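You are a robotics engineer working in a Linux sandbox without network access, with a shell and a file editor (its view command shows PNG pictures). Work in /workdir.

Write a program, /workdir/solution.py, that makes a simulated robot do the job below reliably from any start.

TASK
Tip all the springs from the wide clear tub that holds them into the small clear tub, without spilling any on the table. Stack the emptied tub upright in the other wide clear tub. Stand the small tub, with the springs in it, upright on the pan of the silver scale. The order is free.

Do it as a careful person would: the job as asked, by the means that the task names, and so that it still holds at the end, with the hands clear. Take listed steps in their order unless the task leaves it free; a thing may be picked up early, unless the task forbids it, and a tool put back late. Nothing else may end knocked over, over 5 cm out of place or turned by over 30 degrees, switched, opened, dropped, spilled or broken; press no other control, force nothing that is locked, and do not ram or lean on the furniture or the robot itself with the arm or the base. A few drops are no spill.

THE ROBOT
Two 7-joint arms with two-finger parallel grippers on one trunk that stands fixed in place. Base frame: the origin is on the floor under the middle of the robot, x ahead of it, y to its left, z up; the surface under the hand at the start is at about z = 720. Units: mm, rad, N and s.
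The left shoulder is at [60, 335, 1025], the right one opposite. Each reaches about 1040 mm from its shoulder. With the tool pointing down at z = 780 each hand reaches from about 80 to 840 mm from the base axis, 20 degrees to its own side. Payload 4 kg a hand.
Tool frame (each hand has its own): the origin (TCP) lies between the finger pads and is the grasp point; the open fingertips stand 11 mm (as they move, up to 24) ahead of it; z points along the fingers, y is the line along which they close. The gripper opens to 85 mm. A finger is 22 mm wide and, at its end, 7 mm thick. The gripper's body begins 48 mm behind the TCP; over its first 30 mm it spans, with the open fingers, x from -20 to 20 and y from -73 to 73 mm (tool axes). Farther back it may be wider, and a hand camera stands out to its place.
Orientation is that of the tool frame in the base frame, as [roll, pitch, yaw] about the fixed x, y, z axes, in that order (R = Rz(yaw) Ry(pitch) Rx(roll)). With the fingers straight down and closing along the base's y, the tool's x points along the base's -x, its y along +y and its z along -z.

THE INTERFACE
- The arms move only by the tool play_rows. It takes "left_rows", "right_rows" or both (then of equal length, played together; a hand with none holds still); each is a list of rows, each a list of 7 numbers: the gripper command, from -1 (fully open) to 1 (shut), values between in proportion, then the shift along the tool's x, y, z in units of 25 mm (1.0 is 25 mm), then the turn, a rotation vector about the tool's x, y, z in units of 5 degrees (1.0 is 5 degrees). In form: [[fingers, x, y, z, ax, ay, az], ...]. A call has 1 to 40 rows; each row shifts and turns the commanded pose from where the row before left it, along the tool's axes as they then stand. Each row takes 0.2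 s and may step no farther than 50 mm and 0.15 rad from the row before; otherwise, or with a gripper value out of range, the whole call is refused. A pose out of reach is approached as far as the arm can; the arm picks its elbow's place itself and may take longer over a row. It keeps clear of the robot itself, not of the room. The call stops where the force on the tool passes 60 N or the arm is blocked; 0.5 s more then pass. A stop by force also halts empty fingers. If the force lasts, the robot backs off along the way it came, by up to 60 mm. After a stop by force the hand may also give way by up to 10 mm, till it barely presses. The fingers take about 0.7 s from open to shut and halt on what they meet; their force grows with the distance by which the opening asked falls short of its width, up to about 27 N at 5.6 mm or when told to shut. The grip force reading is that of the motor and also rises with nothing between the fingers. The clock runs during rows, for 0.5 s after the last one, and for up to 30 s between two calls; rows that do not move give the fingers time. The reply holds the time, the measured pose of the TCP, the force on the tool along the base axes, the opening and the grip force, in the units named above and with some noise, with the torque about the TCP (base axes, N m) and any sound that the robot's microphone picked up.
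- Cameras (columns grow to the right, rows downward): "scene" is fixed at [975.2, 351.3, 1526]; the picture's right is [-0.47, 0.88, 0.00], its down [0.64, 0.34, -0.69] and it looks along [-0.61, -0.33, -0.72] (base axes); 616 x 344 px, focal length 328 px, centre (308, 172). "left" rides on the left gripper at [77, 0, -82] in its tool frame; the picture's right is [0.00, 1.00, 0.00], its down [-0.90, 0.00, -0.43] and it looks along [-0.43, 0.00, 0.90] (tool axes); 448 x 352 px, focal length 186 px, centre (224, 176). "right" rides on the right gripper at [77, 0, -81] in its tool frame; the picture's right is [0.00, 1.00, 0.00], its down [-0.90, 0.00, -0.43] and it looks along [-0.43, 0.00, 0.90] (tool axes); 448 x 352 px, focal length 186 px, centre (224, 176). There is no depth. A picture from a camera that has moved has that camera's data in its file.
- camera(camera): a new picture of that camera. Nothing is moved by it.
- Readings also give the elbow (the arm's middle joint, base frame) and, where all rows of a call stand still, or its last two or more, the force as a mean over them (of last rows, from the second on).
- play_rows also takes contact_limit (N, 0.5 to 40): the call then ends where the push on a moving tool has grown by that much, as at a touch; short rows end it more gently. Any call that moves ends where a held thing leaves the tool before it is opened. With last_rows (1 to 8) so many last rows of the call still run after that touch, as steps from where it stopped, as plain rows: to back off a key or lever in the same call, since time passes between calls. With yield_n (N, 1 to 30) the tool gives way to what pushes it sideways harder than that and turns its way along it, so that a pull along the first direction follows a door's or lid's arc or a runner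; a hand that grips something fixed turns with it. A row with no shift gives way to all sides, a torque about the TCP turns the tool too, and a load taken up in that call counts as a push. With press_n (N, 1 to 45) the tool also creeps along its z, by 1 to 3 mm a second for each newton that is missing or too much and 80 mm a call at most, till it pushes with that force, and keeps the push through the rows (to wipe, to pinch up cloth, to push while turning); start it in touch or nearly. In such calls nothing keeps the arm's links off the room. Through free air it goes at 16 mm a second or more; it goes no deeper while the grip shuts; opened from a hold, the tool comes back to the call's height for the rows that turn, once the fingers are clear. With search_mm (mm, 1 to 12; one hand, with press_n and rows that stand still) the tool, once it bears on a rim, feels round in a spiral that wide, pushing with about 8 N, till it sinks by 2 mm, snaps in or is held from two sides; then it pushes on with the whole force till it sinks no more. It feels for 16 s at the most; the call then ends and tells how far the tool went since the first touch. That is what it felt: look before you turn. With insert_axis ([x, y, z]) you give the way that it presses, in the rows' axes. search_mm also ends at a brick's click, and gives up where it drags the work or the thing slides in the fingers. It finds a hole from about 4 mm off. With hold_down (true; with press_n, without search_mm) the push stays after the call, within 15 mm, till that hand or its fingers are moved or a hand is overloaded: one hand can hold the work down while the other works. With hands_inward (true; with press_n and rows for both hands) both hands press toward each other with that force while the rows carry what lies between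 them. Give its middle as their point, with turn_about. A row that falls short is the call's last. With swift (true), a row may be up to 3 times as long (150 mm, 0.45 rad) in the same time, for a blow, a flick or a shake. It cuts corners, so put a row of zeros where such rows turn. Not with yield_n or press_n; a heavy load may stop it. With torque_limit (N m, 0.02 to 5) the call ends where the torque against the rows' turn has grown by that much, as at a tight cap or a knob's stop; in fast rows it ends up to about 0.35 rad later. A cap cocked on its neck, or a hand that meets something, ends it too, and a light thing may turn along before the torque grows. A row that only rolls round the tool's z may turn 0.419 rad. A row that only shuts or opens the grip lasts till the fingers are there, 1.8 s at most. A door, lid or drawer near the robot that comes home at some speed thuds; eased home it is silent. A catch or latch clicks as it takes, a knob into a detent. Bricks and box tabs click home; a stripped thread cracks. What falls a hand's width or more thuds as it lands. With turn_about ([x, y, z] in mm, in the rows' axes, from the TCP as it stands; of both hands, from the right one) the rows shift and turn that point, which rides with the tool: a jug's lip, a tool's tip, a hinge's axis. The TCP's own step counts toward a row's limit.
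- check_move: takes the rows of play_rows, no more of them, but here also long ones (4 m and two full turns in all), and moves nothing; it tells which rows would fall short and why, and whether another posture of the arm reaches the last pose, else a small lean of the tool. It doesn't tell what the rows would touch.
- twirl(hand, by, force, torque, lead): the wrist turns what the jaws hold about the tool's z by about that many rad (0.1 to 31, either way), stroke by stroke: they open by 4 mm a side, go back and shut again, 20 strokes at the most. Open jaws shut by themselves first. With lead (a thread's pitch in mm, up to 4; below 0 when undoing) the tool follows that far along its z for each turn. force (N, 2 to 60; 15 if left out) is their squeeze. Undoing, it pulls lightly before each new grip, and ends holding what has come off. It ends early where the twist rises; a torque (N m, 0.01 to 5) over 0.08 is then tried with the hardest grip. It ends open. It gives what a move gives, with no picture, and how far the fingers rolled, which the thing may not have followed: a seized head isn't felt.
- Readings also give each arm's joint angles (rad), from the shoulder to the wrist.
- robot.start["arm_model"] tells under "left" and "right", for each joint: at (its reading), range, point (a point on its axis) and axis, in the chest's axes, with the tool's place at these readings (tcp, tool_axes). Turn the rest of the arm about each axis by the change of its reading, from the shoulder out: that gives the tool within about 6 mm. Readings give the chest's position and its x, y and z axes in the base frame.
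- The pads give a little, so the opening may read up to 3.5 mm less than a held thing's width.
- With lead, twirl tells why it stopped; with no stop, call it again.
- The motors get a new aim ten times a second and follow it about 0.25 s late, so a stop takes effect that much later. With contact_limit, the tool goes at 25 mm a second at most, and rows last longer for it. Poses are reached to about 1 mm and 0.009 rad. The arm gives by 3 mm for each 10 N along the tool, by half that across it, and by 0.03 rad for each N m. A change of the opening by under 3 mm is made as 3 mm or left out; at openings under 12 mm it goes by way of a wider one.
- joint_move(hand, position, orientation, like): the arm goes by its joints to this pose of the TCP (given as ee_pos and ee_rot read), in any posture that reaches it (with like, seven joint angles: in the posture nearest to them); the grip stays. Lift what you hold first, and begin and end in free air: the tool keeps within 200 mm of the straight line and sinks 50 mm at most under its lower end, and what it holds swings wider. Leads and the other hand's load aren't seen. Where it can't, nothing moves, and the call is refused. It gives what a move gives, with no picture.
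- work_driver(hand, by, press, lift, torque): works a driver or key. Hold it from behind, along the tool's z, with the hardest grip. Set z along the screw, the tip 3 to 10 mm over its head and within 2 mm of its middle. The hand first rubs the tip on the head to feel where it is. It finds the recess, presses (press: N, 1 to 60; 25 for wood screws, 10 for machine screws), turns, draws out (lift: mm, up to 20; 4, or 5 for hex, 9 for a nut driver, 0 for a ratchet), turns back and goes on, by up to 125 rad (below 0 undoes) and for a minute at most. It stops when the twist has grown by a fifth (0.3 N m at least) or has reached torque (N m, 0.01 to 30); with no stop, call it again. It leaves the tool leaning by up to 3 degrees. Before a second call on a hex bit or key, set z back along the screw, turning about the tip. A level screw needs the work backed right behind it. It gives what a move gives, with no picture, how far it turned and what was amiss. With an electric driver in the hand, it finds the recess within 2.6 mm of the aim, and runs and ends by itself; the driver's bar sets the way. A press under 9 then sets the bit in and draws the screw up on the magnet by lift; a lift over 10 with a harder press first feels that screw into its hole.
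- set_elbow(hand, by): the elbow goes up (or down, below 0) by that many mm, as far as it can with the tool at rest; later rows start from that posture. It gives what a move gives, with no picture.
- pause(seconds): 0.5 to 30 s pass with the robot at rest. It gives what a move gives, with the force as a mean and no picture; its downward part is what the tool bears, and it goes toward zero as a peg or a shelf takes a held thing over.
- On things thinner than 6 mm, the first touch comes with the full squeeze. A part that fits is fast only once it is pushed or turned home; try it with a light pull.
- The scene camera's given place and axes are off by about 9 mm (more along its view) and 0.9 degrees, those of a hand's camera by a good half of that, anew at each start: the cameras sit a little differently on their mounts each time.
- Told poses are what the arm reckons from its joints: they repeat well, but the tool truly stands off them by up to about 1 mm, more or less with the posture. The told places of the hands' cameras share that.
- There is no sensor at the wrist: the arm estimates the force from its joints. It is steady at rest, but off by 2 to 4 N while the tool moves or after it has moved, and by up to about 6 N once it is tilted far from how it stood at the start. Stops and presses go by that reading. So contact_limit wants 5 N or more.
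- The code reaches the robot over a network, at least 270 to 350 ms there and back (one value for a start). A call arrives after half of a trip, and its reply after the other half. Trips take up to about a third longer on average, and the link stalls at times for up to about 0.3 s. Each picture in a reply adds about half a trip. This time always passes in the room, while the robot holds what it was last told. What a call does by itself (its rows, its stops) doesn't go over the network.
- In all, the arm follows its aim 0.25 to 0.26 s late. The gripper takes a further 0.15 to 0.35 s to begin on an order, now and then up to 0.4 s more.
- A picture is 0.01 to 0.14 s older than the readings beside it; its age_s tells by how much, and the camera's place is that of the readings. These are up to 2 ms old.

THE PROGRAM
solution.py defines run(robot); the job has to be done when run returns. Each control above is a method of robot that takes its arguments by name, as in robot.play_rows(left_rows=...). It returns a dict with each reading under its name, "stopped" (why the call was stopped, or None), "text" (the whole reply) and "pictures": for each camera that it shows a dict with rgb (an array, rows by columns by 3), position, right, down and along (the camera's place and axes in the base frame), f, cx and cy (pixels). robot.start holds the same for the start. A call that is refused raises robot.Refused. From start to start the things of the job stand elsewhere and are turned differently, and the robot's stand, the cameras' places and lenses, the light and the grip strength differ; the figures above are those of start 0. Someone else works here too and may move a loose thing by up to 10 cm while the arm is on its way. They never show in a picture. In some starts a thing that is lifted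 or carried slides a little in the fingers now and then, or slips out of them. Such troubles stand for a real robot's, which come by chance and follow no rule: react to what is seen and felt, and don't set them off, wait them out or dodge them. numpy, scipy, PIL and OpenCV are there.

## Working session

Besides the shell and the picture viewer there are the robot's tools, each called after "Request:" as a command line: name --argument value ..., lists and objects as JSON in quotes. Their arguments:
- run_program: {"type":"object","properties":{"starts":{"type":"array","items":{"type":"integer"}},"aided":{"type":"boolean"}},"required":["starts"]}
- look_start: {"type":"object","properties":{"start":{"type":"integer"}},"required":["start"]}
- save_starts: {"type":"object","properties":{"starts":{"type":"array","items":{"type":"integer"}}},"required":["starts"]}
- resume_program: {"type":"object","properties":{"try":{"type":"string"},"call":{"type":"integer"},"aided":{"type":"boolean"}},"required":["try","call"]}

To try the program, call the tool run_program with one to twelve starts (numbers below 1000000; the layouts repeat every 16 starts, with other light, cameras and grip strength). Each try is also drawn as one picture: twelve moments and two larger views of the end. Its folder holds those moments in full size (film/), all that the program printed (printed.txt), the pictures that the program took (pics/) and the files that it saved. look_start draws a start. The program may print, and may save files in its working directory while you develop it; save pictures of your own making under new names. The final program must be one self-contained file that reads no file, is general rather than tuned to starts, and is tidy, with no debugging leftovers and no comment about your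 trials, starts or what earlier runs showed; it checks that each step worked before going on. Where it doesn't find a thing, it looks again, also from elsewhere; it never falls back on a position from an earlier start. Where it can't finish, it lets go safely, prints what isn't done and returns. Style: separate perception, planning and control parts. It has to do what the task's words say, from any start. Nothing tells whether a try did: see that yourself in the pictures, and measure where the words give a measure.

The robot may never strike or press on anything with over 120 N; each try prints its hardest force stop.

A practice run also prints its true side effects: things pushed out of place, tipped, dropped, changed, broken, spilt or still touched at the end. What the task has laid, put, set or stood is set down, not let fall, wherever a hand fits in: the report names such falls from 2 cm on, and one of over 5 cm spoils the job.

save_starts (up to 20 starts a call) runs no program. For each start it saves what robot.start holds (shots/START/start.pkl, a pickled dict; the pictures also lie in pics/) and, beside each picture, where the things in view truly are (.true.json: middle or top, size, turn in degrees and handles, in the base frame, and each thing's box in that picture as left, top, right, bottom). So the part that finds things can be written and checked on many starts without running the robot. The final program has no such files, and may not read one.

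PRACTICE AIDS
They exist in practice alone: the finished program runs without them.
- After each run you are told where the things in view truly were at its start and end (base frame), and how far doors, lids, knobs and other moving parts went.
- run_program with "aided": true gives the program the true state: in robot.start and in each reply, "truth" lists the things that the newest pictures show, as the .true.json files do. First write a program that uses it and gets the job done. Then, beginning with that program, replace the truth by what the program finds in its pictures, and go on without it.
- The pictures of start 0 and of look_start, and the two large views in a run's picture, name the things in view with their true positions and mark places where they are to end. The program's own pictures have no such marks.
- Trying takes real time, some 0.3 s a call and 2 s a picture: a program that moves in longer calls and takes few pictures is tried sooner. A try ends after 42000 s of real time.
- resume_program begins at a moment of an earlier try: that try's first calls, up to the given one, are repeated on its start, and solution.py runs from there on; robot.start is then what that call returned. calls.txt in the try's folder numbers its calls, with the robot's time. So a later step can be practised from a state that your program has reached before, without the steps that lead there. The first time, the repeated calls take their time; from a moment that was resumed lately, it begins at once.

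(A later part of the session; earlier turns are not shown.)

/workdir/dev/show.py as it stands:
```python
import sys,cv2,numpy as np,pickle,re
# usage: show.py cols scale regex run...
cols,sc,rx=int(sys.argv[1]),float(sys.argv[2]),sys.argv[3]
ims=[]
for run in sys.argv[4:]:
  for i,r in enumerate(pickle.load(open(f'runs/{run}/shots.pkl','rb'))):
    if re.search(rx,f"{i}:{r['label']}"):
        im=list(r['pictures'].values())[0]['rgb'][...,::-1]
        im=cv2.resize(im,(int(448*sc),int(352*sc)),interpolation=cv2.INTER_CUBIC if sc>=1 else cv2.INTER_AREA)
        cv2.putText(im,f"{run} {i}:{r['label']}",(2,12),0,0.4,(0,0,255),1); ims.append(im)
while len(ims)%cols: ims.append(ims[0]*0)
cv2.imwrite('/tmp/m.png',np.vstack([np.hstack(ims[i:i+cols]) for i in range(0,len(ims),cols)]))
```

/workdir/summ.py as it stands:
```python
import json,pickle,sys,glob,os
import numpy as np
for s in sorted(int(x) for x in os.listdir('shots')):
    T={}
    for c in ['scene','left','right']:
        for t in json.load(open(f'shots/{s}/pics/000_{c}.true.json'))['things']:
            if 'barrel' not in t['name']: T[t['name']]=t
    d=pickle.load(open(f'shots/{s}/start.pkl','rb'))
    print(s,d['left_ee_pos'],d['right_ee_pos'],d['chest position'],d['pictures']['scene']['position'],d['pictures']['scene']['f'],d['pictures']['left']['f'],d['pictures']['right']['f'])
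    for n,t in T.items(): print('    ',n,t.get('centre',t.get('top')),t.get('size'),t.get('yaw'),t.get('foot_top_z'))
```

Request:
run_program --starts '[17,18,19,20,22,23,24,25,26,28,30,31]' --aided true

```text
start 17: the program ran to its end; ended at 172 s after 87 calls; force stops 0; side effects: none; picture: runs/008_start17/film.png
truly, at the start (base frame, mm): clear spring tub middle [320.0, 210.0, 751.0], turned -179.0 degrees; small packing tub middle [430.0, -88.0, 748.0], turned 180.0 degrees; empty clear tub middle [636.0, -139.0, 751.0], turned -172.0 degrees; small scale pan top [740.0, 52.0, 738.0], turned 180.0 degrees; cord lock barrel middle [451.0, 197.0, 725.0], turned 165.0 degrees; finished cord lock middle [388.0, -235.0, 729.0], turned 108.0 degrees; cord lock barrel middle [494.0, 239.0, 725.0], turned -124.0 degrees; finished cord lock middle [345.0, -235.0, 729.0], turned 62.0 degrees; finished cord lock middle [388.0, -275.0, 729.0], turned 77.0 degrees; green parts tray middle [345.0, -255.0, 737.0], turned -178.0 degrees; cord lock barrel middle [513.0, 254.0, 725.0], turned -46.0 degrees; cord lock barrel middle [340.0, 70.0, 725.0], turned 180.0 degrees; finished cord lock middle [345.0, -275.0, 729.0], turned 107.0 degrees; cord lock barrel middle [533.0, 253.0, 725.0], turned 14.0 degrees; finished cord lock middle [301.0, -235.0, 729.0], turned -113.0 degrees; cord lock barrel middle [552.0, 326.0, 750.0], turned 127.0 degrees
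truly, at the end (base frame, mm): clear spring tub middle [638.0, -140.0, 777.0], turned 136.0 degrees; small packing tub middle [739.0, 51.0, 766.0], turned 175.0 degrees; empty clear tub middle [638.0, -141.0, 751.0], turned -173.0 degrees; small scale pan top [740.0, 52.0, 738.0], turned 180.0 degrees; small scale middle [740.0, 70.0, 729.0], turned 180.0 degrees; cord lock plunger middle [594.0, 35.0, 723.0], turned 155.0 degrees; small scale tare button middle [685.0, 156.0, 739.0], slid to -0.0 (shut 0.0, open 2.0); cord lock plunger middle [594.0, 84.0, 723.0], turned -133.0 degrees; cord lock plunger middle [548.0, 37.0, 723.0], turned -136.0 degrees; cord lock plunger middle [553.0, 75.0, 723.0], turned -8.0 degrees; cord lock plunger middle [551.0, 111.0, 723.0], turned -67.0 degrees; cord lock plunger middle [538.0, 92.0, 723.0], turned 8.0 degrees; cord lock plunger middle [503.0, 50.0, 723.0], turned 111.0 degrees; cord lock plunger middle [519.0, 110.0, 723.0], turned -127.0 degrees; cord lock barrel middle [413.0, 2.0, 725.0], turned -85.0 degrees; cord lock barrel middle [533.0, 253.0, 725.0], turned 14.0 degrees
truly, parts that move: small scale tare button slides from 0 (shut) to 2 (open) mm: -0 at the start, -0 to -0 on the way, -0 at the end; cord lock button slides from 0 (shut) to 5 (open) mm: -0 at the start, -0 to -0 on the way, -0 at the end
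Done.

start 18: the program ran to its end; ended at 180 s after 89 calls; force stops 0; side effects: none; picture: runs/008_start18/film.png
truly, at the start (base frame, mm): clear spring tub middle [343.0, 214.0, 751.0], turned 180.0 degrees; small packing tub middle [430.0, -88.0, 748.0], turned 180.0 degrees; empty clear tub middle [627.0, -170.0, 751.0], turned -95.0 degrees; small scale pan top [740.0, 52.0, 738.0], turned 180.0 degrees; cord lock barrel middle [451.0, 197.0, 725.0], turned 165.0 degrees; cord lock barrel middle [494.0, 239.0, 725.0], turned -124.0 degrees; cord lock barrel middle [513.0, 254.0, 725.0], turned -46.0 degrees; cord lock barrel middle [533.0, 253.0, 725.0], turned 14.0 degrees; cord lock barrel middle [340.0, 70.0, 725.0], turned 180.0 degrees; cord lock barrel middle [552.0, 326.0, 750.0], turned 127.0 degrees; cord lock barrel middle [515.0, 293.0, 725.0], turned -26.0 degrees; cord lock barrel middle [545.0, 287.0, 731.0], turned 115.0 degrees; cord lock barrel middle [525.0, 286.0, 725.0], turned -37.0 degrees; finished cord lock middle [388.0, -235.0, 729.0], turned 108.0 degrees; cord lock barrel middle [524.0, 325.0, 735.0], turned 101.0 degrees; finished cord lock middle [388.0, -275.0, 729.0], turned 77.0 degrees
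truly, at the end (base frame, mm): clear spring tub middle [628.0, -172.0, 775.0], turned 132.0 degrees; small packing tub middle [742.0, 49.0, 766.0], turned 174.0 degrees; empty clear tub middle [628.0, -172.0, 751.0], turned -93.0 degrees; small scale pan top [740.0, 52.0, 738.0], turned 180.0 degrees; small scale middle [740.0, 70.0, 729.0], turned 180.0 degrees; small scale tare button middle [685.0, 156.0, 739.0], slid to -0.0 (shut 0.0, open 2.0); cord lock plunger middle [594.0, 35.0, 723.0], turned 155.0 degrees; cord lock plunger middle [594.0, 84.0, 723.0], turned -133.0 degrees; cord lock plunger middle [548.0, 37.0, 723.0], turned -136.0 degrees; cord lock plunger middle [553.0, 75.0, 723.0], turned -8.0 degrees; cord lock plunger middle [551.0, 111.0, 723.0], turned -67.0 degrees; cord lock plunger middle [538.0, 92.0, 723.0], turned 8.0 degrees; cord lock plunger middle [503.0, 50.0, 723.0], turned 111.0 degrees; cord lock plunger middle [519.0, 110.0, 723.0], turned -127.0 degrees; cord lock barrel middle [649.0, 288.0, 735.0], turned 15.0 degrees; cord lock barrel middle [533.0, 253.0, 725.0], turned 14.0 degrees
truly, parts that move: small scale tare button slides from 0 (shut) to 2 (open) mm: -0 at the start, -0 to -0 on the way, -0 at the end; cord lock button slides from 0 (shut) to 5 (open) mm: -0 at the start, -0 to -0 on the way, -0 at the end
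Done.

start 19: the program ran to its end; ended at 173 s after 87 calls; force stops 0; side effects: none; picture: runs/008_start19/film.png
truly, at the start (base frame, mm): clear spring tub middle [323.0, 194.0, 751.0], turned -69.0 degrees; small packing tub middle [430.0, -87.0, 748.0], turned -180.0 degrees; empty clear tub middle [612.0, -180.0, 751.0], turned -102.0 degrees; small scale pan top [740.0, 52.0, 738.0], turned -180.0 degrees; finished cord lock middle [388.0, -235.0, 729.0], turned 108.0 degrees; finished cord lock middle [345.0, -235.0, 729.0], turned 62.0 degrees; finished cord lock middle [388.0, -275.0, 729.0], turned 77.0 degrees; green parts tray middle [345.0, -255.0, 737.0], turned -178.0 degrees; finished cord lock middle [345.0, -275.0, 729.0], turned 107.0 degrees; finished cord lock middle [302.0, -235.0, 729.0], turned -113.0 degrees; finished cord lock middle [302.0, -275.0, 729.0], turned -107.0 degrees; finished cord lock middle [510.0, -325.0, 725.0], turned -70.0 degrees; cord lock barrel middle [451.0, 197.0, 725.0], turned 165.0 degrees; cord lock barrel middle [380.0, -6.0, 725.0], turned -5.0 degrees; cord lock barrel middle [413.0, 2.0, 725.0], turned -85.0 degrees; finished cord lock middle [565.0, -300.0, 725.0], turned 25.0 degrees
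truly, at the end (base frame, mm): clear spring tub middle [603.0, -183.0, 776.0], turned -119.0 degrees; small packing tub middle [735.0, 52.0, 766.0], turned 173.0 degrees; empty clear tub middle [605.0, -181.0, 751.0], turned -98.0 degrees; small scale pan top [740.0, 52.0, 738.0], turned 180.0 degrees; small scale middle [740.0, 70.0, 729.0], turned 180.0 degrees; cord lock plunger middle [594.0, 35.0, 723.0], turned 155.0 degrees; small scale tare button middle [685.0, 156.0, 739.0], slid to -0.0 (shut 0.0, open 2.0); cord lock plunger middle [594.0, 84.0, 723.0], turned -132.0 degrees; cord lock plunger middle [548.0, 37.0, 723.0], turned -136.0 degrees; cord lock plunger middle [553.0, 76.0, 723.0], turned -8.0 degrees; cord lock plunger middle [551.0, 111.0, 723.0], turned -67.0 degrees; cord lock plunger middle [538.0, 92.0, 723.0], turned 8.0 degrees; cord lock plunger middle [503.0, 50.0, 723.0], turned 111.0 degrees; cord lock plunger middle [519.0, 110.0, 723.0], turned -127.0 degrees; cord lock barrel middle [649.0, 288.0, 735.0], turned 15.0 degrees; cord lock barrel middle [413.0, 2.0, 725.0], turned -85.0 degrees
truly, parts that move: small scale tare button slides from 0 (shut) to 2 (open) mm: -0 at the start, -0 to -0 on the way, -0 at the end; cord lock button slides from 0 (shut) to 5 (open) mm: -0 at the start, -0 to -0 on the way, -0 at the end
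Done.

start 20: the program ran to its end; ended at 172 s after 87 calls; force stops 0; side effects: none; picture: runs/008_start20/film.png
truly, at the start (base frame, mm): clear spring tub middle [316.0, 236.0, 751.0], turned 68.0 degrees; small packing tub middle [430.0, -88.0, 748.0], turned 180.0 degrees; empty clear tub middle [664.0, -131.0, 751.0], turned -2.0 degrees; small scale pan top [740.0, 52.0, 738.0], turned 180.0 degrees; finished cord lock middle [510.0, -325.0, 725.0], turned -70.0 degrees; finished cord lock middle [388.0, -275.0, 729.0], turned 77.0 degrees; finished cord lock middle [388.0, -235.0, 729.0], turned 108.0 degrees; finished cord lock middle [565.0, -300.0, 725.0], turned 25.0 degrees; green parts tray middle [345.0, -255.0, 737.0], turned -178.0 degrees; finished cord lock middle [345.0, -275.0, 729.0], turned 107.0 degrees; finished cord lock middle [345.0, -235.0, 729.0], turned 62.0 degrees; cord lock barrel middle [451.0, 197.0, 725.0], turned 165.0 degrees; cord lock plunger middle [479.0, 205.0, 723.0], turned 98.0 degrees; cord lock plunger middle [466.0, 224.0, 723.0], turned 16.0 degrees; finished cord lock middle [622.0, -335.0, 725.0], turned 70.0 degrees; finished cord lock middle [301.0, -275.0, 729.0], turned -107.0 degrees
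truly, at the end (base frame, mm): clear spring tub middle [656.0, -133.0, 775.0], turned 20.0 degrees; small packing tub middle [739.0, 50.0, 766.0], turned 175.0 degrees; empty clear tub middle [657.0, -134.0, 751.0], turned -2.0 degrees; small scale pan top [740.0, 52.0, 738.0], turned 180.0 degrees; small scale middle [740.0, 70.0, 729.0], turned 180.0 degrees; cord lock plunger middle [594.0, 35.0, 723.0], turned 155.0 degrees; small scale tare button middle [685.0, 156.0, 739.0], slid to -0.0 (shut 0.0, open 2.0); cord lock plunger middle [594.0, 84.0, 723.0], turned -133.0 degrees; cord lock plunger middle [548.0, 37.0, 723.0], turned -136.0 degrees; cord lock plunger middle [553.0, 75.0, 723.0], turned -8.0 degrees; cord lock plunger middle [551.0, 111.0, 723.0], turned -67.0 degrees; cord lock plunger middle [538.0, 92.0, 723.0], turned 8.0 degrees; cord lock plunger middle [503.0, 50.0, 723.0], turned 111.0 degrees; cord lock plunger middle [519.0, 110.0, 723.0], turned -127.0 degrees; cord lock barrel middle [649.0, 288.0, 735.0], turned 15.0 degrees; cord lock barrel middle [413.0, 2.0, 725.0], turned -85.0 degrees
truly, parts that move: small scale tare button slides from 0 (shut) to 2 (open) mm: -0 at the start, -0 to -0 on the way, -0 at the end; cord lock button slides from 0 (shut) to 5 (open) mm: -0 at the start, -0 to -0 on the way, -0 at the end
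Done.

start 22: the program ran to its end; ended at 284 s after 134 calls; force stops 0; side effects: none; picture: runs/008_start22/film.png
truly, at the start (base frame, mm): clear spring tub middle [361.0, 208.0, 751.0], turned 122.0 degrees; small packing tub middle [480.0, -138.0, 748.0], turned 180.0 degrees; empty clear tub middle [736.0, -204.0, 751.0], turned 162.0 degrees; small scale pan top [790.0, 2.0, 738.0], turned 180.0 degrees; cord lock barrel middle [501.0, 147.0, 725.0], turned 165.0 degrees; cord lock barrel middle [544.0, 189.0, 725.0], turned -124.0 degrees; cord lock barrel middle [563.0, 204.0, 725.0], turned -46.0 degrees; cord lock barrel middle [390.0, 20.0, 725.0], turned 180.0 degrees; cord lock barrel middle [532.0, 276.0, 725.0], turned 17.0 degrees; cord lock barrel middle [583.0, 203.0, 725.0], turned 14.0 degrees; cord lock barrel middle [565.0, 243.0, 725.0], turned -26.0 degrees; cord lock barrel middle [602.0, 276.0, 750.0], turned 127.0 degrees; cord lock barrel middle [574.0, 275.0, 735.0], turned 101.0 degrees; cord lock barrel middle [350.0, 20.0, 725.0], turned 180.0 degrees; cord lock barrel middle [575.0, 236.0, 725.0], turned -37.0 degrees; cord lock barrel middle [595.0, 237.0, 731.0], turned 115.0 degrees
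truly, at the end (base frame, mm): clear spring tub middle [734.0, -199.0, 775.0], turned 64.0 degrees; small packing tub middle [778.0, 8.0, 766.0], turned 161.0 degrees; empty clear tub middle [734.0, -200.0, 751.0], turned 154.0 degrees; small scale pan top [790.0, 2.0, 738.0], turned 180.0 degrees; cord lock barrel middle [390.0, 20.0, 725.0], turned 180.0 degrees; cord lock barrel middle [350.0, 20.0, 725.0], turned 180.0 degrees; cord lock barrel middle [389.0, -26.0, 725.0], turned 93.0 degrees; cord lock barrel middle [501.0, 147.0, 725.0], turned 165.0 degrees; cord lock plunger middle [529.0, 136.0, 723.0], turned -40.0 degrees; cord lock plunger middle [516.0, 174.0, 723.0], turned 16.0 degrees; cord lock barrel middle [430.0, -56.0, 725.0], turned -5.0 degrees; cord lock barrel middle [397.0, -61.0, 725.0], turned -145.0 degrees; cord lock plunger middle [529.0, 155.0, 723.0], turned 98.0 degrees; cord lock barrel middle [463.0, -48.0, 725.0], turned -85.0 degrees; cord lock plunger middle [530.0, 176.0, 723.0], turned -19.0 degrees; cord lock barrel middle [544.0, 189.0, 725.0], turned -124.0 degrees
truly, parts that move: small scale tare button slides from 0 (shut) to 2 (open) mm: -0 at the start, -0 to -0 on the way, -0 at the end; cord lock button slides from 0 (shut) to 5 (open) mm: -0 at the start, -0 to -0 on the way, -0 at the end
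Setback: the small tub is not seen where it was set down
Setback: the spring tub has slid in the fingers
Done.

start 23: the program ran to its end; ended at 186 s after 87 calls; force stops 0; side effects: none; picture: runs/008_start23/film.png
truly, at the start (base frame, mm): clear spring tub middle [299.0, 191.0, 751.0], turned 4.0 degrees; small packing tub middle [430.0, -137.0, 748.0], turned -180.0 degrees; empty clear tub middle [566.0, -133.0, 751.0], turned -2.0 degrees; small scale pan top [740.0, 2.0, 738.0], turned 180.0 degrees; finished cord lock middle [388.0, -285.0, 729.0], turned 108.0 degrees; finished cord lock middle [345.0, -285.0, 729.0], turned 62.0 degrees; green parts tray middle [345.0, -305.0, 737.0], turned -178.0 degrees; finished cord lock middle [388.0, -325.0, 729.0], turned 77.0 degrees; finished cord lock middle [302.0, -285.0, 729.0], turned -113.0 degrees; finished cord lock middle [345.0, -325.0, 729.0], turned 107.0 degrees; finished cord lock middle [302.0, -325.0, 729.0], turned -107.0 degrees; cord lock barrel middle [347.0, -60.0, 725.0], turned -145.0 degrees; cord lock barrel middle [380.0, -56.0, 725.0], turned -5.0 degrees; cord lock barrel middle [413.0, -48.0, 725.0], turned -85.0 degrees; finished cord lock middle [510.0, -375.0, 725.0], turned -70.0 degrees; finished cord lock middle [565.0, -350.0, 725.0], turned 25.0 degrees
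truly, at the end (base frame, mm): clear spring tub middle [570.0, -134.0, 775.0], turned -1.0 degrees; small packing tub middle [738.0, 2.0, 766.0], turned 179.0 degrees; empty clear tub middle [569.0, -134.0, 751.0], turned -1.0 degrees; small scale pan top [740.0, 2.0, 738.0], turned 180.0 degrees; small scale middle [740.0, 20.0, 729.0], turned 180.0 degrees; cord lock plunger middle [594.0, -15.0, 723.0], turned 155.0 degrees; small scale tare button middle [685.0, 106.0, 739.0], slid to -0.0 (shut 0.0, open 2.0); cord lock plunger middle [594.0, 34.0, 723.0], turned -132.0 degrees; cord lock plunger middle [548.0, -13.0, 723.0], turned -136.0 degrees; cord lock plunger middle [553.0, 26.0, 723.0], turned -8.0 degrees; cord lock plunger middle [551.0, 61.0, 723.0], turned -67.0 degrees; cord lock plunger middle [538.0, 42.0, 723.0], turned 8.0 degrees; cord lock plunger middle [503.0, 0.0, 723.0], turned 111.0 degrees; cord lock plunger middle [519.0, 60.0, 723.0], turned -127.0 degrees; cord lock barrel middle [649.0, 238.0, 735.0], turned 15.0 degrees; cord lock barrel middle [633.0, 236.0, 725.0], turned -163.0 degrees
truly, parts that move: small scale tare button slides from 0 (shut) to 2 (open) mm: -0 at the start, -0 to -0 on the way, -0 at the end; cord lock button slides from 0 (shut) to 5 (open) mm: -0 at the start, -0 to -0 on the way, -0 at the end
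Done.

start 24: the program ran to its end; ended at 440 s after 217 calls; force stops 0; side effects: none; picture: runs/008_start24/film.png
truly, at the start (base frame, mm): clear spring tub middle [375.0, 130.0, 751.0], turned -81.0 degrees; small packing tub middle [480.0, -188.0, 748.0], turned 180.0 degrees; empty clear tub middle [663.0, -225.0, 751.0], turned 88.0 degrees; small scale pan top [790.0, -48.0, 738.0], turned 180.0 degrees; finished cord lock middle [438.0, -335.0, 729.0], turned 108.0 degrees; finished cord lock middle [395.0, -335.0, 729.0], turned 62.0 degrees; green parts tray middle [395.0, -355.0, 737.0], turned -178.0 degrees; finished cord lock middle [438.0, -375.0, 729.0], turned 77.0 degrees; finished cord lock middle [395.0, -375.0, 729.0], turned 107.0 degrees; finished cord lock middle [351.0, -335.0, 729.0], turned -113.0 degrees; finished cord lock middle [351.0, -375.0, 729.0], turned -107.0 degrees; finished cord lock middle [560.0, -425.0, 725.0], turned -70.0 degrees; cord lock barrel middle [430.0, -106.0, 725.0], turned -5.0 degrees; cord lock barrel middle [397.0, -111.0, 725.0], turned -145.0 degrees; finished cord lock middle [615.0, -400.0, 725.0], turned 25.0 degrees; cord lock barrel middle [463.0, -98.0, 725.0], turned -85.0 degrees
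truly, at the end (base frame, mm): clear spring tub middle [358.0, 120.0, 751.0], turned -76.0 degrees; small packing tub middle [480.0, -188.0, 748.0], turned 180.0 degrees; empty clear tub middle [663.0, -225.0, 751.0], turned 88.0 degrees; small scale pan top [790.0, -48.0, 738.0], turned 180.0 degrees; cord lock barrel middle [350.0, -30.0, 725.0], turned 180.0 degrees; cord lock barrel middle [390.0, -30.0, 725.0], turned 180.0 degrees; cord lock barrel middle [389.0, -76.0, 725.0], turned 93.0 degrees; cord lock barrel middle [397.0, -111.0, 725.0], turned -145.0 degrees; cord lock barrel middle [430.0, -106.0, 725.0], turned -5.0 degrees; cord lock barrel middle [501.0, 97.0, 725.0], turned 165.0 degrees; cord lock barrel middle [463.0, -98.0, 725.0], turned -85.0 degrees; cord lock barrel middle [544.0, 139.0, 725.0], turned -124.0 degrees; cord lock plunger middle [388.0, 303.0, 723.0], turned -171.0 degrees; cord lock plunger middle [387.0, 319.0, 723.0], turned 64.0 degrees; cord lock barrel middle [563.0, 154.0, 725.0], turned -46.0 degrees; cord lock plunger middle [373.0, 334.0, 723.0], turned -126.0 degrees
truly, parts that move: small scale tare button slides from 0 (shut) to 2 (open) mm: -0 at the start, -0 to -0 on the way, -0 at the end
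Setback: the small tub is no longer where it was
Setback: the small tub is no longer where it was
Setback: the small tub is no longer where it was
Setback: the small tub is no longer where it was
Setback: the small tub is no longer where it was
Setback: the small tub is no longer where it was
Not done: the springs are not all tipped into the small tub; the emptied tub is not stacked in the other wide tub; the small tub is not on the scale's pan

start 25: the program ran to its end; ended at 183 s after 87 calls; force stops 0; side effects: none; picture: runs/008_start25/film.png
truly, at the start (base frame, mm): clear spring tub middle [321.0, 83.0, 751.0], turned -79.0 degrees; small packing tub middle [430.0, -188.0, 748.0], turned 180.0 degrees; empty clear tub middle [636.0, -248.0, 751.0], turned 164.0 degrees; small scale pan top [740.0, -48.0, 738.0], turned 180.0 degrees; finished cord lock middle [388.0, -375.0, 729.0], turned 77.0 degrees; finished cord lock middle [510.0, -425.0, 725.0], turned -70.0 degrees; cord lock plunger middle [479.0, 105.0, 723.0], turned 98.0 degrees; finished cord lock middle [388.0, -335.0, 729.0], turned 108.0 degrees; cord lock barrel middle [494.0, 139.0, 725.0], turned -124.0 degrees; cord lock barrel middle [451.0, 97.0, 725.0], turned 165.0 degrees; cord lock barrel middle [533.0, 153.0, 725.0], turned 14.0 degrees; small scale tare button middle [685.0, 56.0, 739.0], slid to -0.0 (shut 0.0, open 2.0); cord lock barrel middle [513.0, 154.0, 725.0], turned -46.0 degrees; finished cord lock middle [345.0, -375.0, 729.0], turned 107.0 degrees; green parts tray middle [345.0, -355.0, 737.0], turned -178.0 degrees; cord lock barrel middle [552.0, 226.0, 750.0], turned 127.0 degrees
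truly, at the end (base frame, mm): clear spring tub middle [633.0, -249.0, 775.0], turned -130.0 degrees; small packing tub middle [737.0, -48.0, 766.0], turned -178.0 degrees; empty clear tub middle [633.0, -248.0, 751.0], turned 163.0 degrees; small scale pan top [740.0, -48.0, 738.0], turned 180.0 degrees; small scale middle [740.0, -30.0, 729.0], turned 180.0 degrees; small scale tare button middle [685.0, 56.0, 739.0], slid to -0.0 (shut 0.0, open 2.0); cord lock plunger middle [594.0, -65.0, 723.0], turned 155.0 degrees; cord lock plunger middle [594.0, -16.0, 723.0], turned -133.0 degrees; cord lock plunger middle [553.0, -25.0, 723.0], turned -8.0 degrees; cord lock plunger middle [548.0, -63.0, 723.0], turned -136.0 degrees; cord lock plunger middle [551.0, 11.0, 723.0], turned -67.0 degrees; cord lock plunger middle [538.0, -8.0, 723.0], turned 8.0 degrees; cord lock plunger middle [503.0, -50.0, 723.0], turned 111.0 degrees; cord lock plunger middle [519.0, 10.0, 723.0], turned -127.0 degrees; cord lock barrel middle [649.0, 188.0, 735.0], turned 15.0 degrees; cord lock barrel middle [633.0, 186.0, 725.0], turned -163.0 degrees
truly, parts that move: small scale tare button slides from 0 (shut) to 2 (open) mm: -0 at the start, -0 to -0 on the way, -0 at the end; cord lock button slides from 0 (shut) to 5 (open) mm: -0 at the start, -0 to -0 on the way, -0 at the end
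Done.

start 26: the program ran to its end; ended at 185 s after 89 calls; force stops 0; side effects: none; picture: runs/008_start26/film.png
truly, at the start (base frame, mm): clear spring tub middle [272.0, 189.0, 751.0], turned 4.0 degrees; small packing tub middle [380.0, -138.0, 748.0], turned 180.0 degrees; empty clear tub middle [577.0, -224.0, 751.0], turned -67.0 degrees; small scale pan top [690.0, 2.0, 738.0], turned 180.0 degrees; finished cord lock middle [515.0, -350.0, 725.0], turned 25.0 degrees; finished cord lock middle [460.0, -375.0, 725.0], turned -70.0 degrees; finished cord lock middle [572.0, -385.0, 725.0], turned 70.0 degrees; finished cord lock middle [610.0, -355.0, 725.0], turned -20.0 degrees; finished cord lock middle [338.0, -325.0, 729.0], turned 77.0 degrees; finished cord lock middle [338.0, -285.0, 729.0], turned 108.0 degrees; cord lock barrel middle [401.0, 147.0, 725.0], turned 165.0 degrees; cord lock barrel middle [444.0, 189.0, 725.0], turned -124.0 degrees; finished cord lock middle [295.0, -325.0, 729.0], turned 107.0 degrees; red parts tray middle [290.0, -440.0, 737.0], turned 177.0 degrees; cord lock barrel middle [502.0, 276.0, 750.0], turned 127.0 degrees; cord lock button middle [305.0, -291.0, 729.0], slid to -0.0 (shut 0.0, open 5.0)
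truly, at the end (base frame, mm): clear spring tub middle [577.0, -225.0, 775.0], turned -45.0 degrees; small packing tub middle [689.0, 0.0, 766.0], turned 175.0 degrees; empty clear tub middle [577.0, -225.0, 751.0], turned -67.0 degrees; small scale pan top [690.0, 2.0, 738.0], turned 180.0 degrees; small scale middle [690.0, 20.0, 729.0], turned 180.0 degrees; cord lock plunger middle [544.0, -15.0, 723.0], turned 155.0 degrees; small scale tare button middle [635.0, 106.0, 739.0], slid to -0.0 (shut 0.0, open 2.0); cord lock plunger middle [544.0, 34.0, 723.0], turned -133.0 degrees; cord lock plunger middle [498.0, -13.0, 723.0], turned -136.0 degrees; cord lock plunger middle [503.0, 25.0, 723.0], turned -8.0 degrees; cord lock plunger middle [501.0, 61.0, 723.0], turned -67.0 degrees; cord lock plunger middle [488.0, 42.0, 723.0], turned 8.0 degrees; cord lock plunger middle [453.0, 0.0, 723.0], turned 111.0 degrees; cord lock plunger middle [469.0, 60.0, 723.0], turned -127.0 degrees; cord lock barrel middle [599.0, 238.0, 735.0], turned 15.0 degrees; cord lock barrel middle [583.0, 236.0, 725.0], turned -163.0 degrees
truly, parts that move: cord lock button slides from 0 (shut) to 5 (open) mm: -0 at the start, -0 to -0 on the way, -0 at the end; small scale tare button slides from 0 (shut) to 2 (open) mm: -0 at the start, -0 to -0 on the way, -0 at the end
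Done.

start 28: the program ran to its end; ended at 173 s after 87 calls; force stops 0; side effects: none; picture: runs/008_start28/film.png
truly, at the start (base frame, mm): clear spring tub middle [300.0, 230.0, 751.0], turned -96.0 degrees; small packing tub middle [430.0, -88.0, 748.0], turned 180.0 degrees; empty clear tub middle [618.0, -169.0, 751.0], turned 171.0 degrees; small scale pan top [740.0, 52.0, 738.0], turned 180.0 degrees; finished cord lock middle [388.0, -235.0, 729.0], turned 108.0 degrees; finished cord lock middle [388.0, -275.0, 729.0], turned 77.0 degrees; green parts tray middle [345.0, -255.0, 737.0], turned -178.0 degrees; finished cord lock middle [345.0, -235.0, 729.0], turned 62.0 degrees; finished cord lock middle [345.0, -275.0, 729.0], turned 107.0 degrees; finished cord lock middle [301.0, -235.0, 729.0], turned -113.0 degrees; finished cord lock middle [301.0, -275.0, 729.0], turned -107.0 degrees; cord lock barrel middle [451.0, 197.0, 725.0], turned 165.0 degrees; cord lock barrel middle [494.0, 239.0, 725.0], turned -124.0 degrees; finished cord lock middle [510.0, -325.0, 725.0], turned -70.0 degrees; cord lock barrel middle [513.0, 254.0, 725.0], turned -46.0 degrees; cord lock barrel middle [533.0, 253.0, 725.0], turned 14.0 degrees
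truly, at the end (base frame, mm): clear spring tub middle [615.0, -166.0, 775.0], turned -145.0 degrees; small packing tub middle [736.0, 55.0, 766.0], turned -180.0 degrees; empty clear tub middle [615.0, -166.0, 751.0], turned 170.0 degrees; small scale pan top [740.0, 52.0, 738.0], turned 180.0 degrees; small scale middle [740.0, 70.0, 729.0], turned 180.0 degrees; cord lock plunger middle [594.0, 35.0, 723.0], turned 155.0 degrees; small scale tare button middle [685.0, 156.0, 739.0], slid to -0.0 (shut 0.0, open 2.0); cord lock plunger middle [594.0, 84.0, 723.0], turned -133.0 degrees; cord lock plunger middle [548.0, 37.0, 723.0], turned -136.0 degrees; cord lock plunger middle [553.0, 75.0, 723.0], turned -8.0 degrees; cord lock plunger middle [551.0, 111.0, 723.0], turned -67.0 degrees; cord lock plunger middle [538.0, 92.0, 723.0], turned 8.0 degrees; cord lock plunger middle [503.0, 50.0, 723.0], turned 111.0 degrees; cord lock plunger middle [519.0, 110.0, 723.0], turned -127.0 degrees; cord lock barrel middle [649.0, 288.0, 735.0], turned 15.0 degrees; cord lock barrel middle [633.0, 286.0, 725.0], turned -163.0 degrees
truly, parts that move: small scale tare button slides from 0 (shut) to 2 (open) mm: -0 at the start, -0 to -0 on the way, -0 at the end; cord lock button slides from 0 (shut) to 5 (open) mm: -0 at the start, -0 to -0 on the way, -0 at the end
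Done.

start 30: the program ran to its end; ended at 175 s after 87 calls; force stops 0; side effects: none; picture: runs/008_start30/film.png
truly, at the start (base frame, mm): clear spring tub middle [320.0, 218.0, 751.0], turned -28.0 degrees; small packing tub middle [430.0, -138.0, 748.0], turned 180.0 degrees; empty clear tub middle [654.0, -200.0, 751.0], turned -157.0 degrees; small scale pan top [740.0, 2.0, 738.0], turned 180.0 degrees; finished cord lock middle [388.0, -285.0, 729.0], turned 108.0 degrees; finished cord lock middle [345.0, -285.0, 729.0], turned 62.0 degrees; green parts tray middle [345.0, -305.0, 737.0], turned -178.0 degrees; finished cord lock middle [388.0, -325.0, 729.0], turned 77.0 degrees; finished cord lock middle [345.0, -325.0, 729.0], turned 107.0 degrees; finished cord lock middle [301.0, -285.0, 729.0], turned -113.0 degrees; finished cord lock middle [301.0, -325.0, 729.0], turned -107.0 degrees; cord lock barrel middle [340.0, 20.0, 725.0], turned 180.0 degrees; cord lock barrel middle [300.0, 20.0, 725.0], turned 180.0 degrees; cord lock barrel middle [339.0, -26.0, 725.0], turned 93.0 degrees; cord lock barrel middle [451.0, 147.0, 725.0], turned 165.0 degrees; cord lock barrel middle [380.0, -56.0, 725.0], turned -5.0 degrees
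truly, at the end (base frame, mm): clear spring tub middle [656.0, -203.0, 775.0], turned -70.0 degrees; small packing tub middle [736.0, 0.0, 766.0], turned 177.0 degrees; empty clear tub middle [657.0, -203.0, 751.0], turned -161.0 degrees; small scale pan top [740.0, 2.0, 738.0], turned 180.0 degrees; small scale middle [740.0, 20.0, 729.0], turned 180.0 degrees; cord lock plunger middle [594.0, -15.0, 723.0], turned 155.0 degrees; small scale tare button middle [685.0, 106.0, 739.0], slid to -0.0 (shut 0.0, open 2.0); cord lock plunger middle [594.0, 34.0, 723.0], turned -133.0 degrees; cord lock plunger middle [548.0, -13.0, 723.0], turned -136.0 degrees; cord lock plunger middle [553.0, 25.0, 723.0], turned -8.0 degrees; cord lock plunger middle [551.0, 61.0, 723.0], turned -67.0 degrees; cord lock plunger middle [538.0, 42.0, 723.0], turned 8.0 degrees; cord lock plunger middle [503.0, 0.0, 723.0], turned 111.0 degrees; cord lock plunger middle [519.0, 60.0, 723.0], turned -127.0 degrees; cord lock barrel middle [649.0, 238.0, 735.0], turned 15.0 degrees; cord lock barrel middle [413.0, -48.0, 725.0], turned -85.0 degrees
truly, parts that move: small scale tare button slides from 0 (shut) to 2 (open) mm: -0 at the start, -0 to -0 on the way, -0 at the end; cord lock button slides from 0 (shut) to 5 (open) mm: -0 at the start, -0 to -0 on the way, -0 at the end
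Done.

start 31: the program ran to its end; ended at 178 s after 87 calls; force stops 0; side effects: none; picture: runs/008_start31/film.png
truly, at the start (base frame, mm): clear spring tub middle [322.0, 160.0, 751.0], turned -84.0 degrees; small packing tub middle [430.0, -138.0, 748.0], turned 180.0 degrees; empty clear tub middle [568.0, -141.0, 751.0], turned 93.0 degrees; small scale pan top [740.0, 2.0, 738.0], turned 180.0 degrees; cord lock barrel middle [451.0, 147.0, 725.0], turned 165.0 degrees; cord lock barrel middle [494.0, 189.0, 725.0], turned -124.0 degrees; cord lock barrel middle [513.0, 204.0, 725.0], turned -46.0 degrees; cord lock barrel middle [533.0, 203.0, 725.0], turned 14.0 degrees; cord lock barrel middle [340.0, 20.0, 725.0], turned 180.0 degrees; cord lock barrel middle [545.0, 237.0, 731.0], turned 115.0 degrees; cord lock barrel middle [525.0, 236.0, 725.0], turned -37.0 degrees; cord lock barrel middle [552.0, 276.0, 750.0], turned 127.0 degrees; cord lock barrel middle [515.0, 243.0, 725.0], turned -26.0 degrees; cord lock barrel middle [413.0, -48.0, 725.0], turned -85.0 degrees; cord lock barrel middle [524.0, 275.0, 735.0], turned 101.0 degrees; cord lock barrel middle [571.0, 279.0, 752.0], turned -160.0 degrees
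truly, at the end (base frame, mm): clear spring tub middle [571.0, -142.0, 777.0], turned -95.0 degrees; small packing tub middle [738.0, 2.0, 766.0], turned 179.0 degrees; empty clear tub middle [571.0, -142.0, 751.0], turned 92.0 degrees; small scale pan top [740.0, 2.0, 738.0], turned 180.0 degrees; small scale middle [740.0, 20.0, 729.0], turned 180.0 degrees; cord lock plunger middle [594.0, -15.0, 723.0], turned 155.0 degrees; small scale tare button middle [685.0, 106.0, 739.0], slid to -0.0 (shut 0.0, open 2.0); cord lock plunger middle [594.0, 34.0, 723.0], turned -133.0 degrees; cord lock plunger middle [548.0, -13.0, 723.0], turned -136.0 degrees; cord lock plunger middle [553.0, 25.0, 723.0], turned -8.0 degrees; cord lock plunger middle [551.0, 61.0, 723.0], turned -67.0 degrees; cord lock plunger middle [538.0, 42.0, 723.0], turned 8.0 degrees; cord lock plunger middle [503.0, 0.0, 723.0], turned 111.0 degrees; cord lock plunger middle [519.0, 60.0, 723.0], turned -127.0 degrees; cord lock barrel middle [649.0, 238.0, 735.0], turned 15.0 degrees; cord lock barrel middle [633.0, 236.0, 725.0], turned -163.0 degrees
truly, parts that move: small scale tare button slides from 0 (shut) to 2 (open) mm: -0 at the start, -0 to -0 on the way, -0 at the end; cord lock button slides from 0 (shut) to 5 (open) mm: -0 at the start, -0 to -0 on the way, -0 at the end
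Done.
```

```bash
cd /workdir; python3 dev/summ.py runs/008* | cut -c1-260; grep -n "SNAP\|belief" runs/008_start24/log.txt | sed -n 9,26p | cut -c1-200; python3 dev/show.py 2 1.3 '^(10|11|12):' 008_start24
```

```text
008_start17; nudge small 0 other 3; spr depth 26 swing 3; sma depth 22 swing 1; left [5365, 134, 91, 0]; stops stack.set_down; unreach 0; Done.
008_start18; nudge small 0 other 2; spr depth 26 swing 3; sma depth 20 swing 2; left [40, 10, 28, 0]; stops ; unreach 0; Done.
008_start19; nudge small 0 other 7; spr depth 27 swing 4; sma depth 20 swing 1; left [5341, 43, 42, 2]; stops stack.set_down; unreach 0; Done.
008_start20; nudge small 0 other 8; spr depth 27 swing 5; sma depth 21 swing 1; left [4843, 78, 53, 24]; stops stack.set_down; unreach 0; Done.
008_start22; nudge small 1 other 44; spr depth 1 swing 9; sma depth 20 swing 0; left [1404, 950, 33, 0]; stops ; unreach 0; Setback: the small tub is not seen where it was set down | Setback: the spring tub has slid in the fingers | Done.
008_start23; nudge small 0 other 3; spr depth 26 swing 3; sma depth 20 swing 1; left [5530, 546, 378, 0]; stops stack.set_down; unreach 0; Done.
008_start24; nudge small 0 other 0; spr depth 24 swing 5; left [6262, 6097, 6151, 6018]; stops ; unreach 0; Setback: the small tub is no longer where it was | Setback: the small tub is no longer where it was | Setback: the small tub is no longer where it was |
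008_start25; nudge small 0 other 3; spr depth 26 swing 3; sma depth 22 swing 1; left [2699, 1231, 914, 13]; stops ; unreach 0; Done.
008_start26; nudge small 0 other 1; spr depth 24 swing 3; sma depth 22 swing 0; left [101, 85, 38, 12]; stops stack.set_down; unreach 0; Done.
008_start28; nudge small 0 other 4; spr depth 24 swing 3; sma depth 22 swing 2; left [4428, 301, 110, 0]; stops ; unreach 0; Done.
008_start30; nudge small 0 other 4; spr depth 26 swing 4; sma depth 22 swing 1; left [4505, 250, 123, 12]; stops stack.set_down; unreach 0; Done.
008_start31; nudge small 0 other 3; spr depth 26 swing 3; sma depth 21 swing 1; left [4622, 150, 57, 10]; stops stack.set_down; unreach 0; Done.
17:13 SNAP 4 survey clear s[375, 130, 751]/0 small p[480, -188, 748]/0 empty c[663, -225, 751]/0
18:   belief oth[664, -231, 782]/0 spr[377, 121, 773]/1 sma[478, -187, 776]/0
22:17 SNAP 5 pour.pick clear s[375, 130, 751]/0 small p[480, -188, 748]/0 empty c[663, -225, 751]/0
23:   belief oth[664, -231, 782]/0 spr[374, 126, 772]/1 sma[478, -187, 776]/0
25:19 SNAP 6 pour.pick clear s[375, 130, 751]/0 small p[480, -188, 748]/0 empty c[663, -225, 751]/0
26:   belief oth[664, -231, 782]/0 spr[374, 127, 772]/1 sma[478, -187, 776]/0
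28:21 SNAP 7 pour.pick clear s[375, 130, 751]/0 small p[480, -188, 748]/0 empty c[663, -225, 751]/0
29:   belief oth[664, -231, 782]/0 sma[478, -187, 776]/0 held mid[375, 127, 741]/1 depth 27.3 swing [-0.0, -0.1, 0.0]
31:23 SNAP 8 pour.pick.check_hold clear s[373, 128, 753]/2 small p[480, -188, 748]/0 empty c[663, -225, 751]/0
32:   belief oth[664, -231, 782]/0 sma[478, -187, 776]/0 held mid[372, 126, 736]/4 depth 25.8 swing [0.3, -3.5, 1.4]
34:25 SNAP 9 pour.pick.check_hold clear s[370, 128, 765]/5 small p[480, -188, 748]/0 empty c[663, -225, 751]/0
35:   belief oth[664, -231, 782]/0 sma[478, -187, 776]/0 held mid[371, 126, 754]/6 depth 25.8 swing [0.6, -4.8, 2.3]
38:28 SNAP 10 pour.check_hold clear s[501, -37, 831]/1 small p[480, -188, 748]/0 empty c[663, -225, 751]/0
39:   belief oth[664, -231, 782]/0 sma[478, -187, 776]/0 held mid[500, -38, 821]/1 depth 25.7 swing [0.1, -5.0, 2.4]
40:29 SNAP 11 free_the_hand.check_hold clear s[501, -37, 831]/1 small p[480, -188, 748]/0 empty c[663, -225, 751]/0
41:   belief oth[664, -231, 782]/0 sma[478, -187, 776]/0 held mid[501, -38, 821]/1 depth 25.5 swing [-0.1, -4.8, 2.4]
45:33 SNAP 12 free_the_hand.set_down.check_hold clear s[373, 128, 768]/1 small p[480, -188, 748]/0 empty c[663, -225, 751]/0
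46:   belief oth[664, -231, 782]/0 sma[478, -187, 776]/0 held mid[375, 127, 758]/1 depth 26.2 swing [0.7, -4.9, 2.3]
```

View /tmp/m.png

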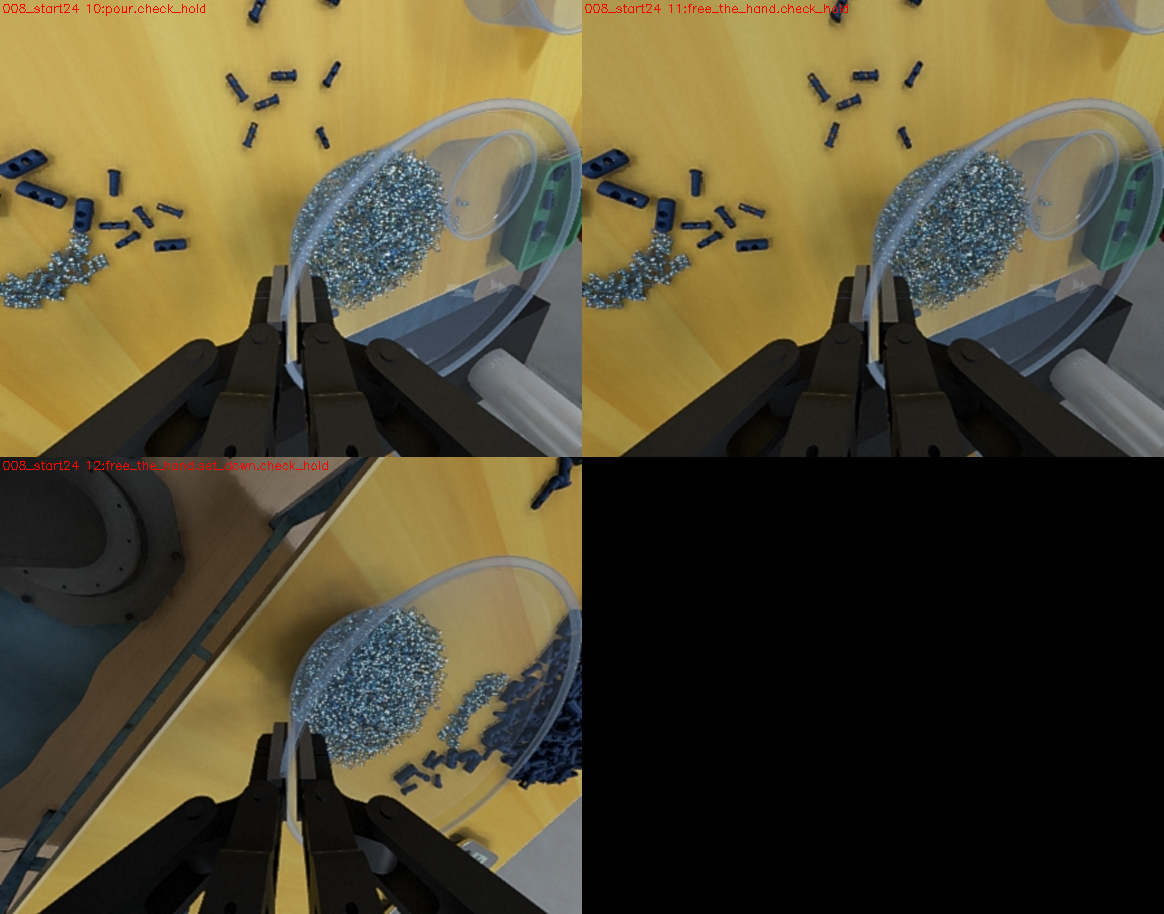

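```bash
cd /workdir; cat dev/ba.py; cat dev/t1.py
```

```text
from common import *
out={}
for run in sorted(glob.glob('/workdir/runs/00[46]*')):
    S=[r for r in load(run) if 'right' in r['pictures'] and r['label'].startswith(('survey','hover','near','at ','raised'))]
    x=np.zeros(6+2+4); sig=np.array([5,5,5,.01,.01,.01,.005,.005,1,1,1,1])
    if len(sys.argv)>1: sig[6:]=1e-5
    V=[view(r) for r in S]
    for reach,dmin in ((6,250),(3,250),(4,150),(2.5,150),(4,0),(2.5,0),(2,0)):
        obs=[]
        for r,v in zip(S,V):
            v.mount=nudge(x)
            for i,(n,tub) in enumerate(NAMES.items()):
                t=tr(r).get(n)
                if t and t['foot_top_z'][0]==720 and t['tilt']==0 and not(i==2 and 'small' in r['label']):
                    P=shift(*t['centre'][:2],720+tub.height)
                    if (inverse(v.pose)@P)[2,3]>dmin: obs.append((v,i,tub,P,*rim_marks(v,tub,P,reach)))
        def res(x):
            o=[]
            for v,i,tub,P,pts,px,nr in obs:
                v.mount=nudge(x)
                q=v.project(apply(P,pts*(1+x[8+i]/tub.radius))+UP*x[11])-v.centre
                q=q*(1+x[6]+x[7]*(q**2).sum(1,keepdims=True)/v.focal**2)+v.centre
                o.append(((q-px)*nr).sum(1))
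            return np.concatenate(o+[np.tile(x/sig*.2,25)])
        s=least_squares(res,x,loss='cauchy',f_scale=reach/4,x_scale=sig); x=s.x
    print(run[-11:],x[:3],x[3:6]/DEG,'f%% %.2f k%% %.2f'%(x[6]*100,x[7]*100),x[8:],'med %.2f'%np.median(abs(s.fun[:-300])),len(s.fun))
    out[run]=x[:6]

    if run.endswith('006_start8'):
        ims=[]
        for v in [V[i] for i in (0,2,4,6)]:
            im=cv2.resize(v.rgb[:300,:,::-1].astype(np.uint8),None,fx=1.5,fy=1.5); im[cv2.resize(v.free[:300],None,fx=1.5,fy=1.5)<.5]=(60,0,60)
            for w,i,tub,P,pts,px,nr in obs:
                if w is v:
                    for p in v.project(apply(P,circle(tub.radius,40))): cv2.circle(im,tuple(int(a) for a in np.clip((p+.5)*1.5,-9,999)),1,(0,0,255),-1)
            ims.append(im)
        cv2.imwrite('/tmp/m.png',np.vstack([np.hstack(ims[:2]),np.hstack(ims[2:])]))
if len(sys.argv)>1: pickle.dump(out,open('/workdir/dev/mounts.pkl','wb'))
from common import *
import time
M=pickle.load(open('/workdir/dev/mounts.pkl','rb')); out={}
print([t['size'] for r in load('/workdir/runs/006_start2') for t in r['truth'] if t['name']=='small scale'][:1])
for run in sorted(glob.glob('/workdir/runs/00[46]*')):
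    S=[r for r in load(run) if r['label'].startswith('survey')]; V=[view(r) for r in S]
    T={}
    for r in S: T.update(tr(r))
    t0=time.process_time(); m=calibrate_mount(V,V[0].told@inverse(CAM)); t0=time.process_time()-t0; out[run]=m
    d=inverse(nudge(M[run]))@m
    print(run[-11:],'%.1fs'%t0,d[:3,3].round(1),turn_between(np.eye(4),d)/DEG,end=' ')
    for n,tub in NAMES.items():
        print('|',' '.join('/'.join('%.1f'%np.linalg.norm(s.pose[:2,3]-T[n]['centre'][:2]) for s in [Sighting(find_tub([v],tub,filled=tub is SPRING_TUB),0,0,0)] if s.pose is not None) or '-' for v in V),end=' ')
    print('| pan',' '.join('-' if p is None else '%.1f'%np.linalg.norm(p-T['small scale pan']['top']) for p in map(find_pan,V)))
pickle.dump(out,open('mounts2.pkl','wb'))
```

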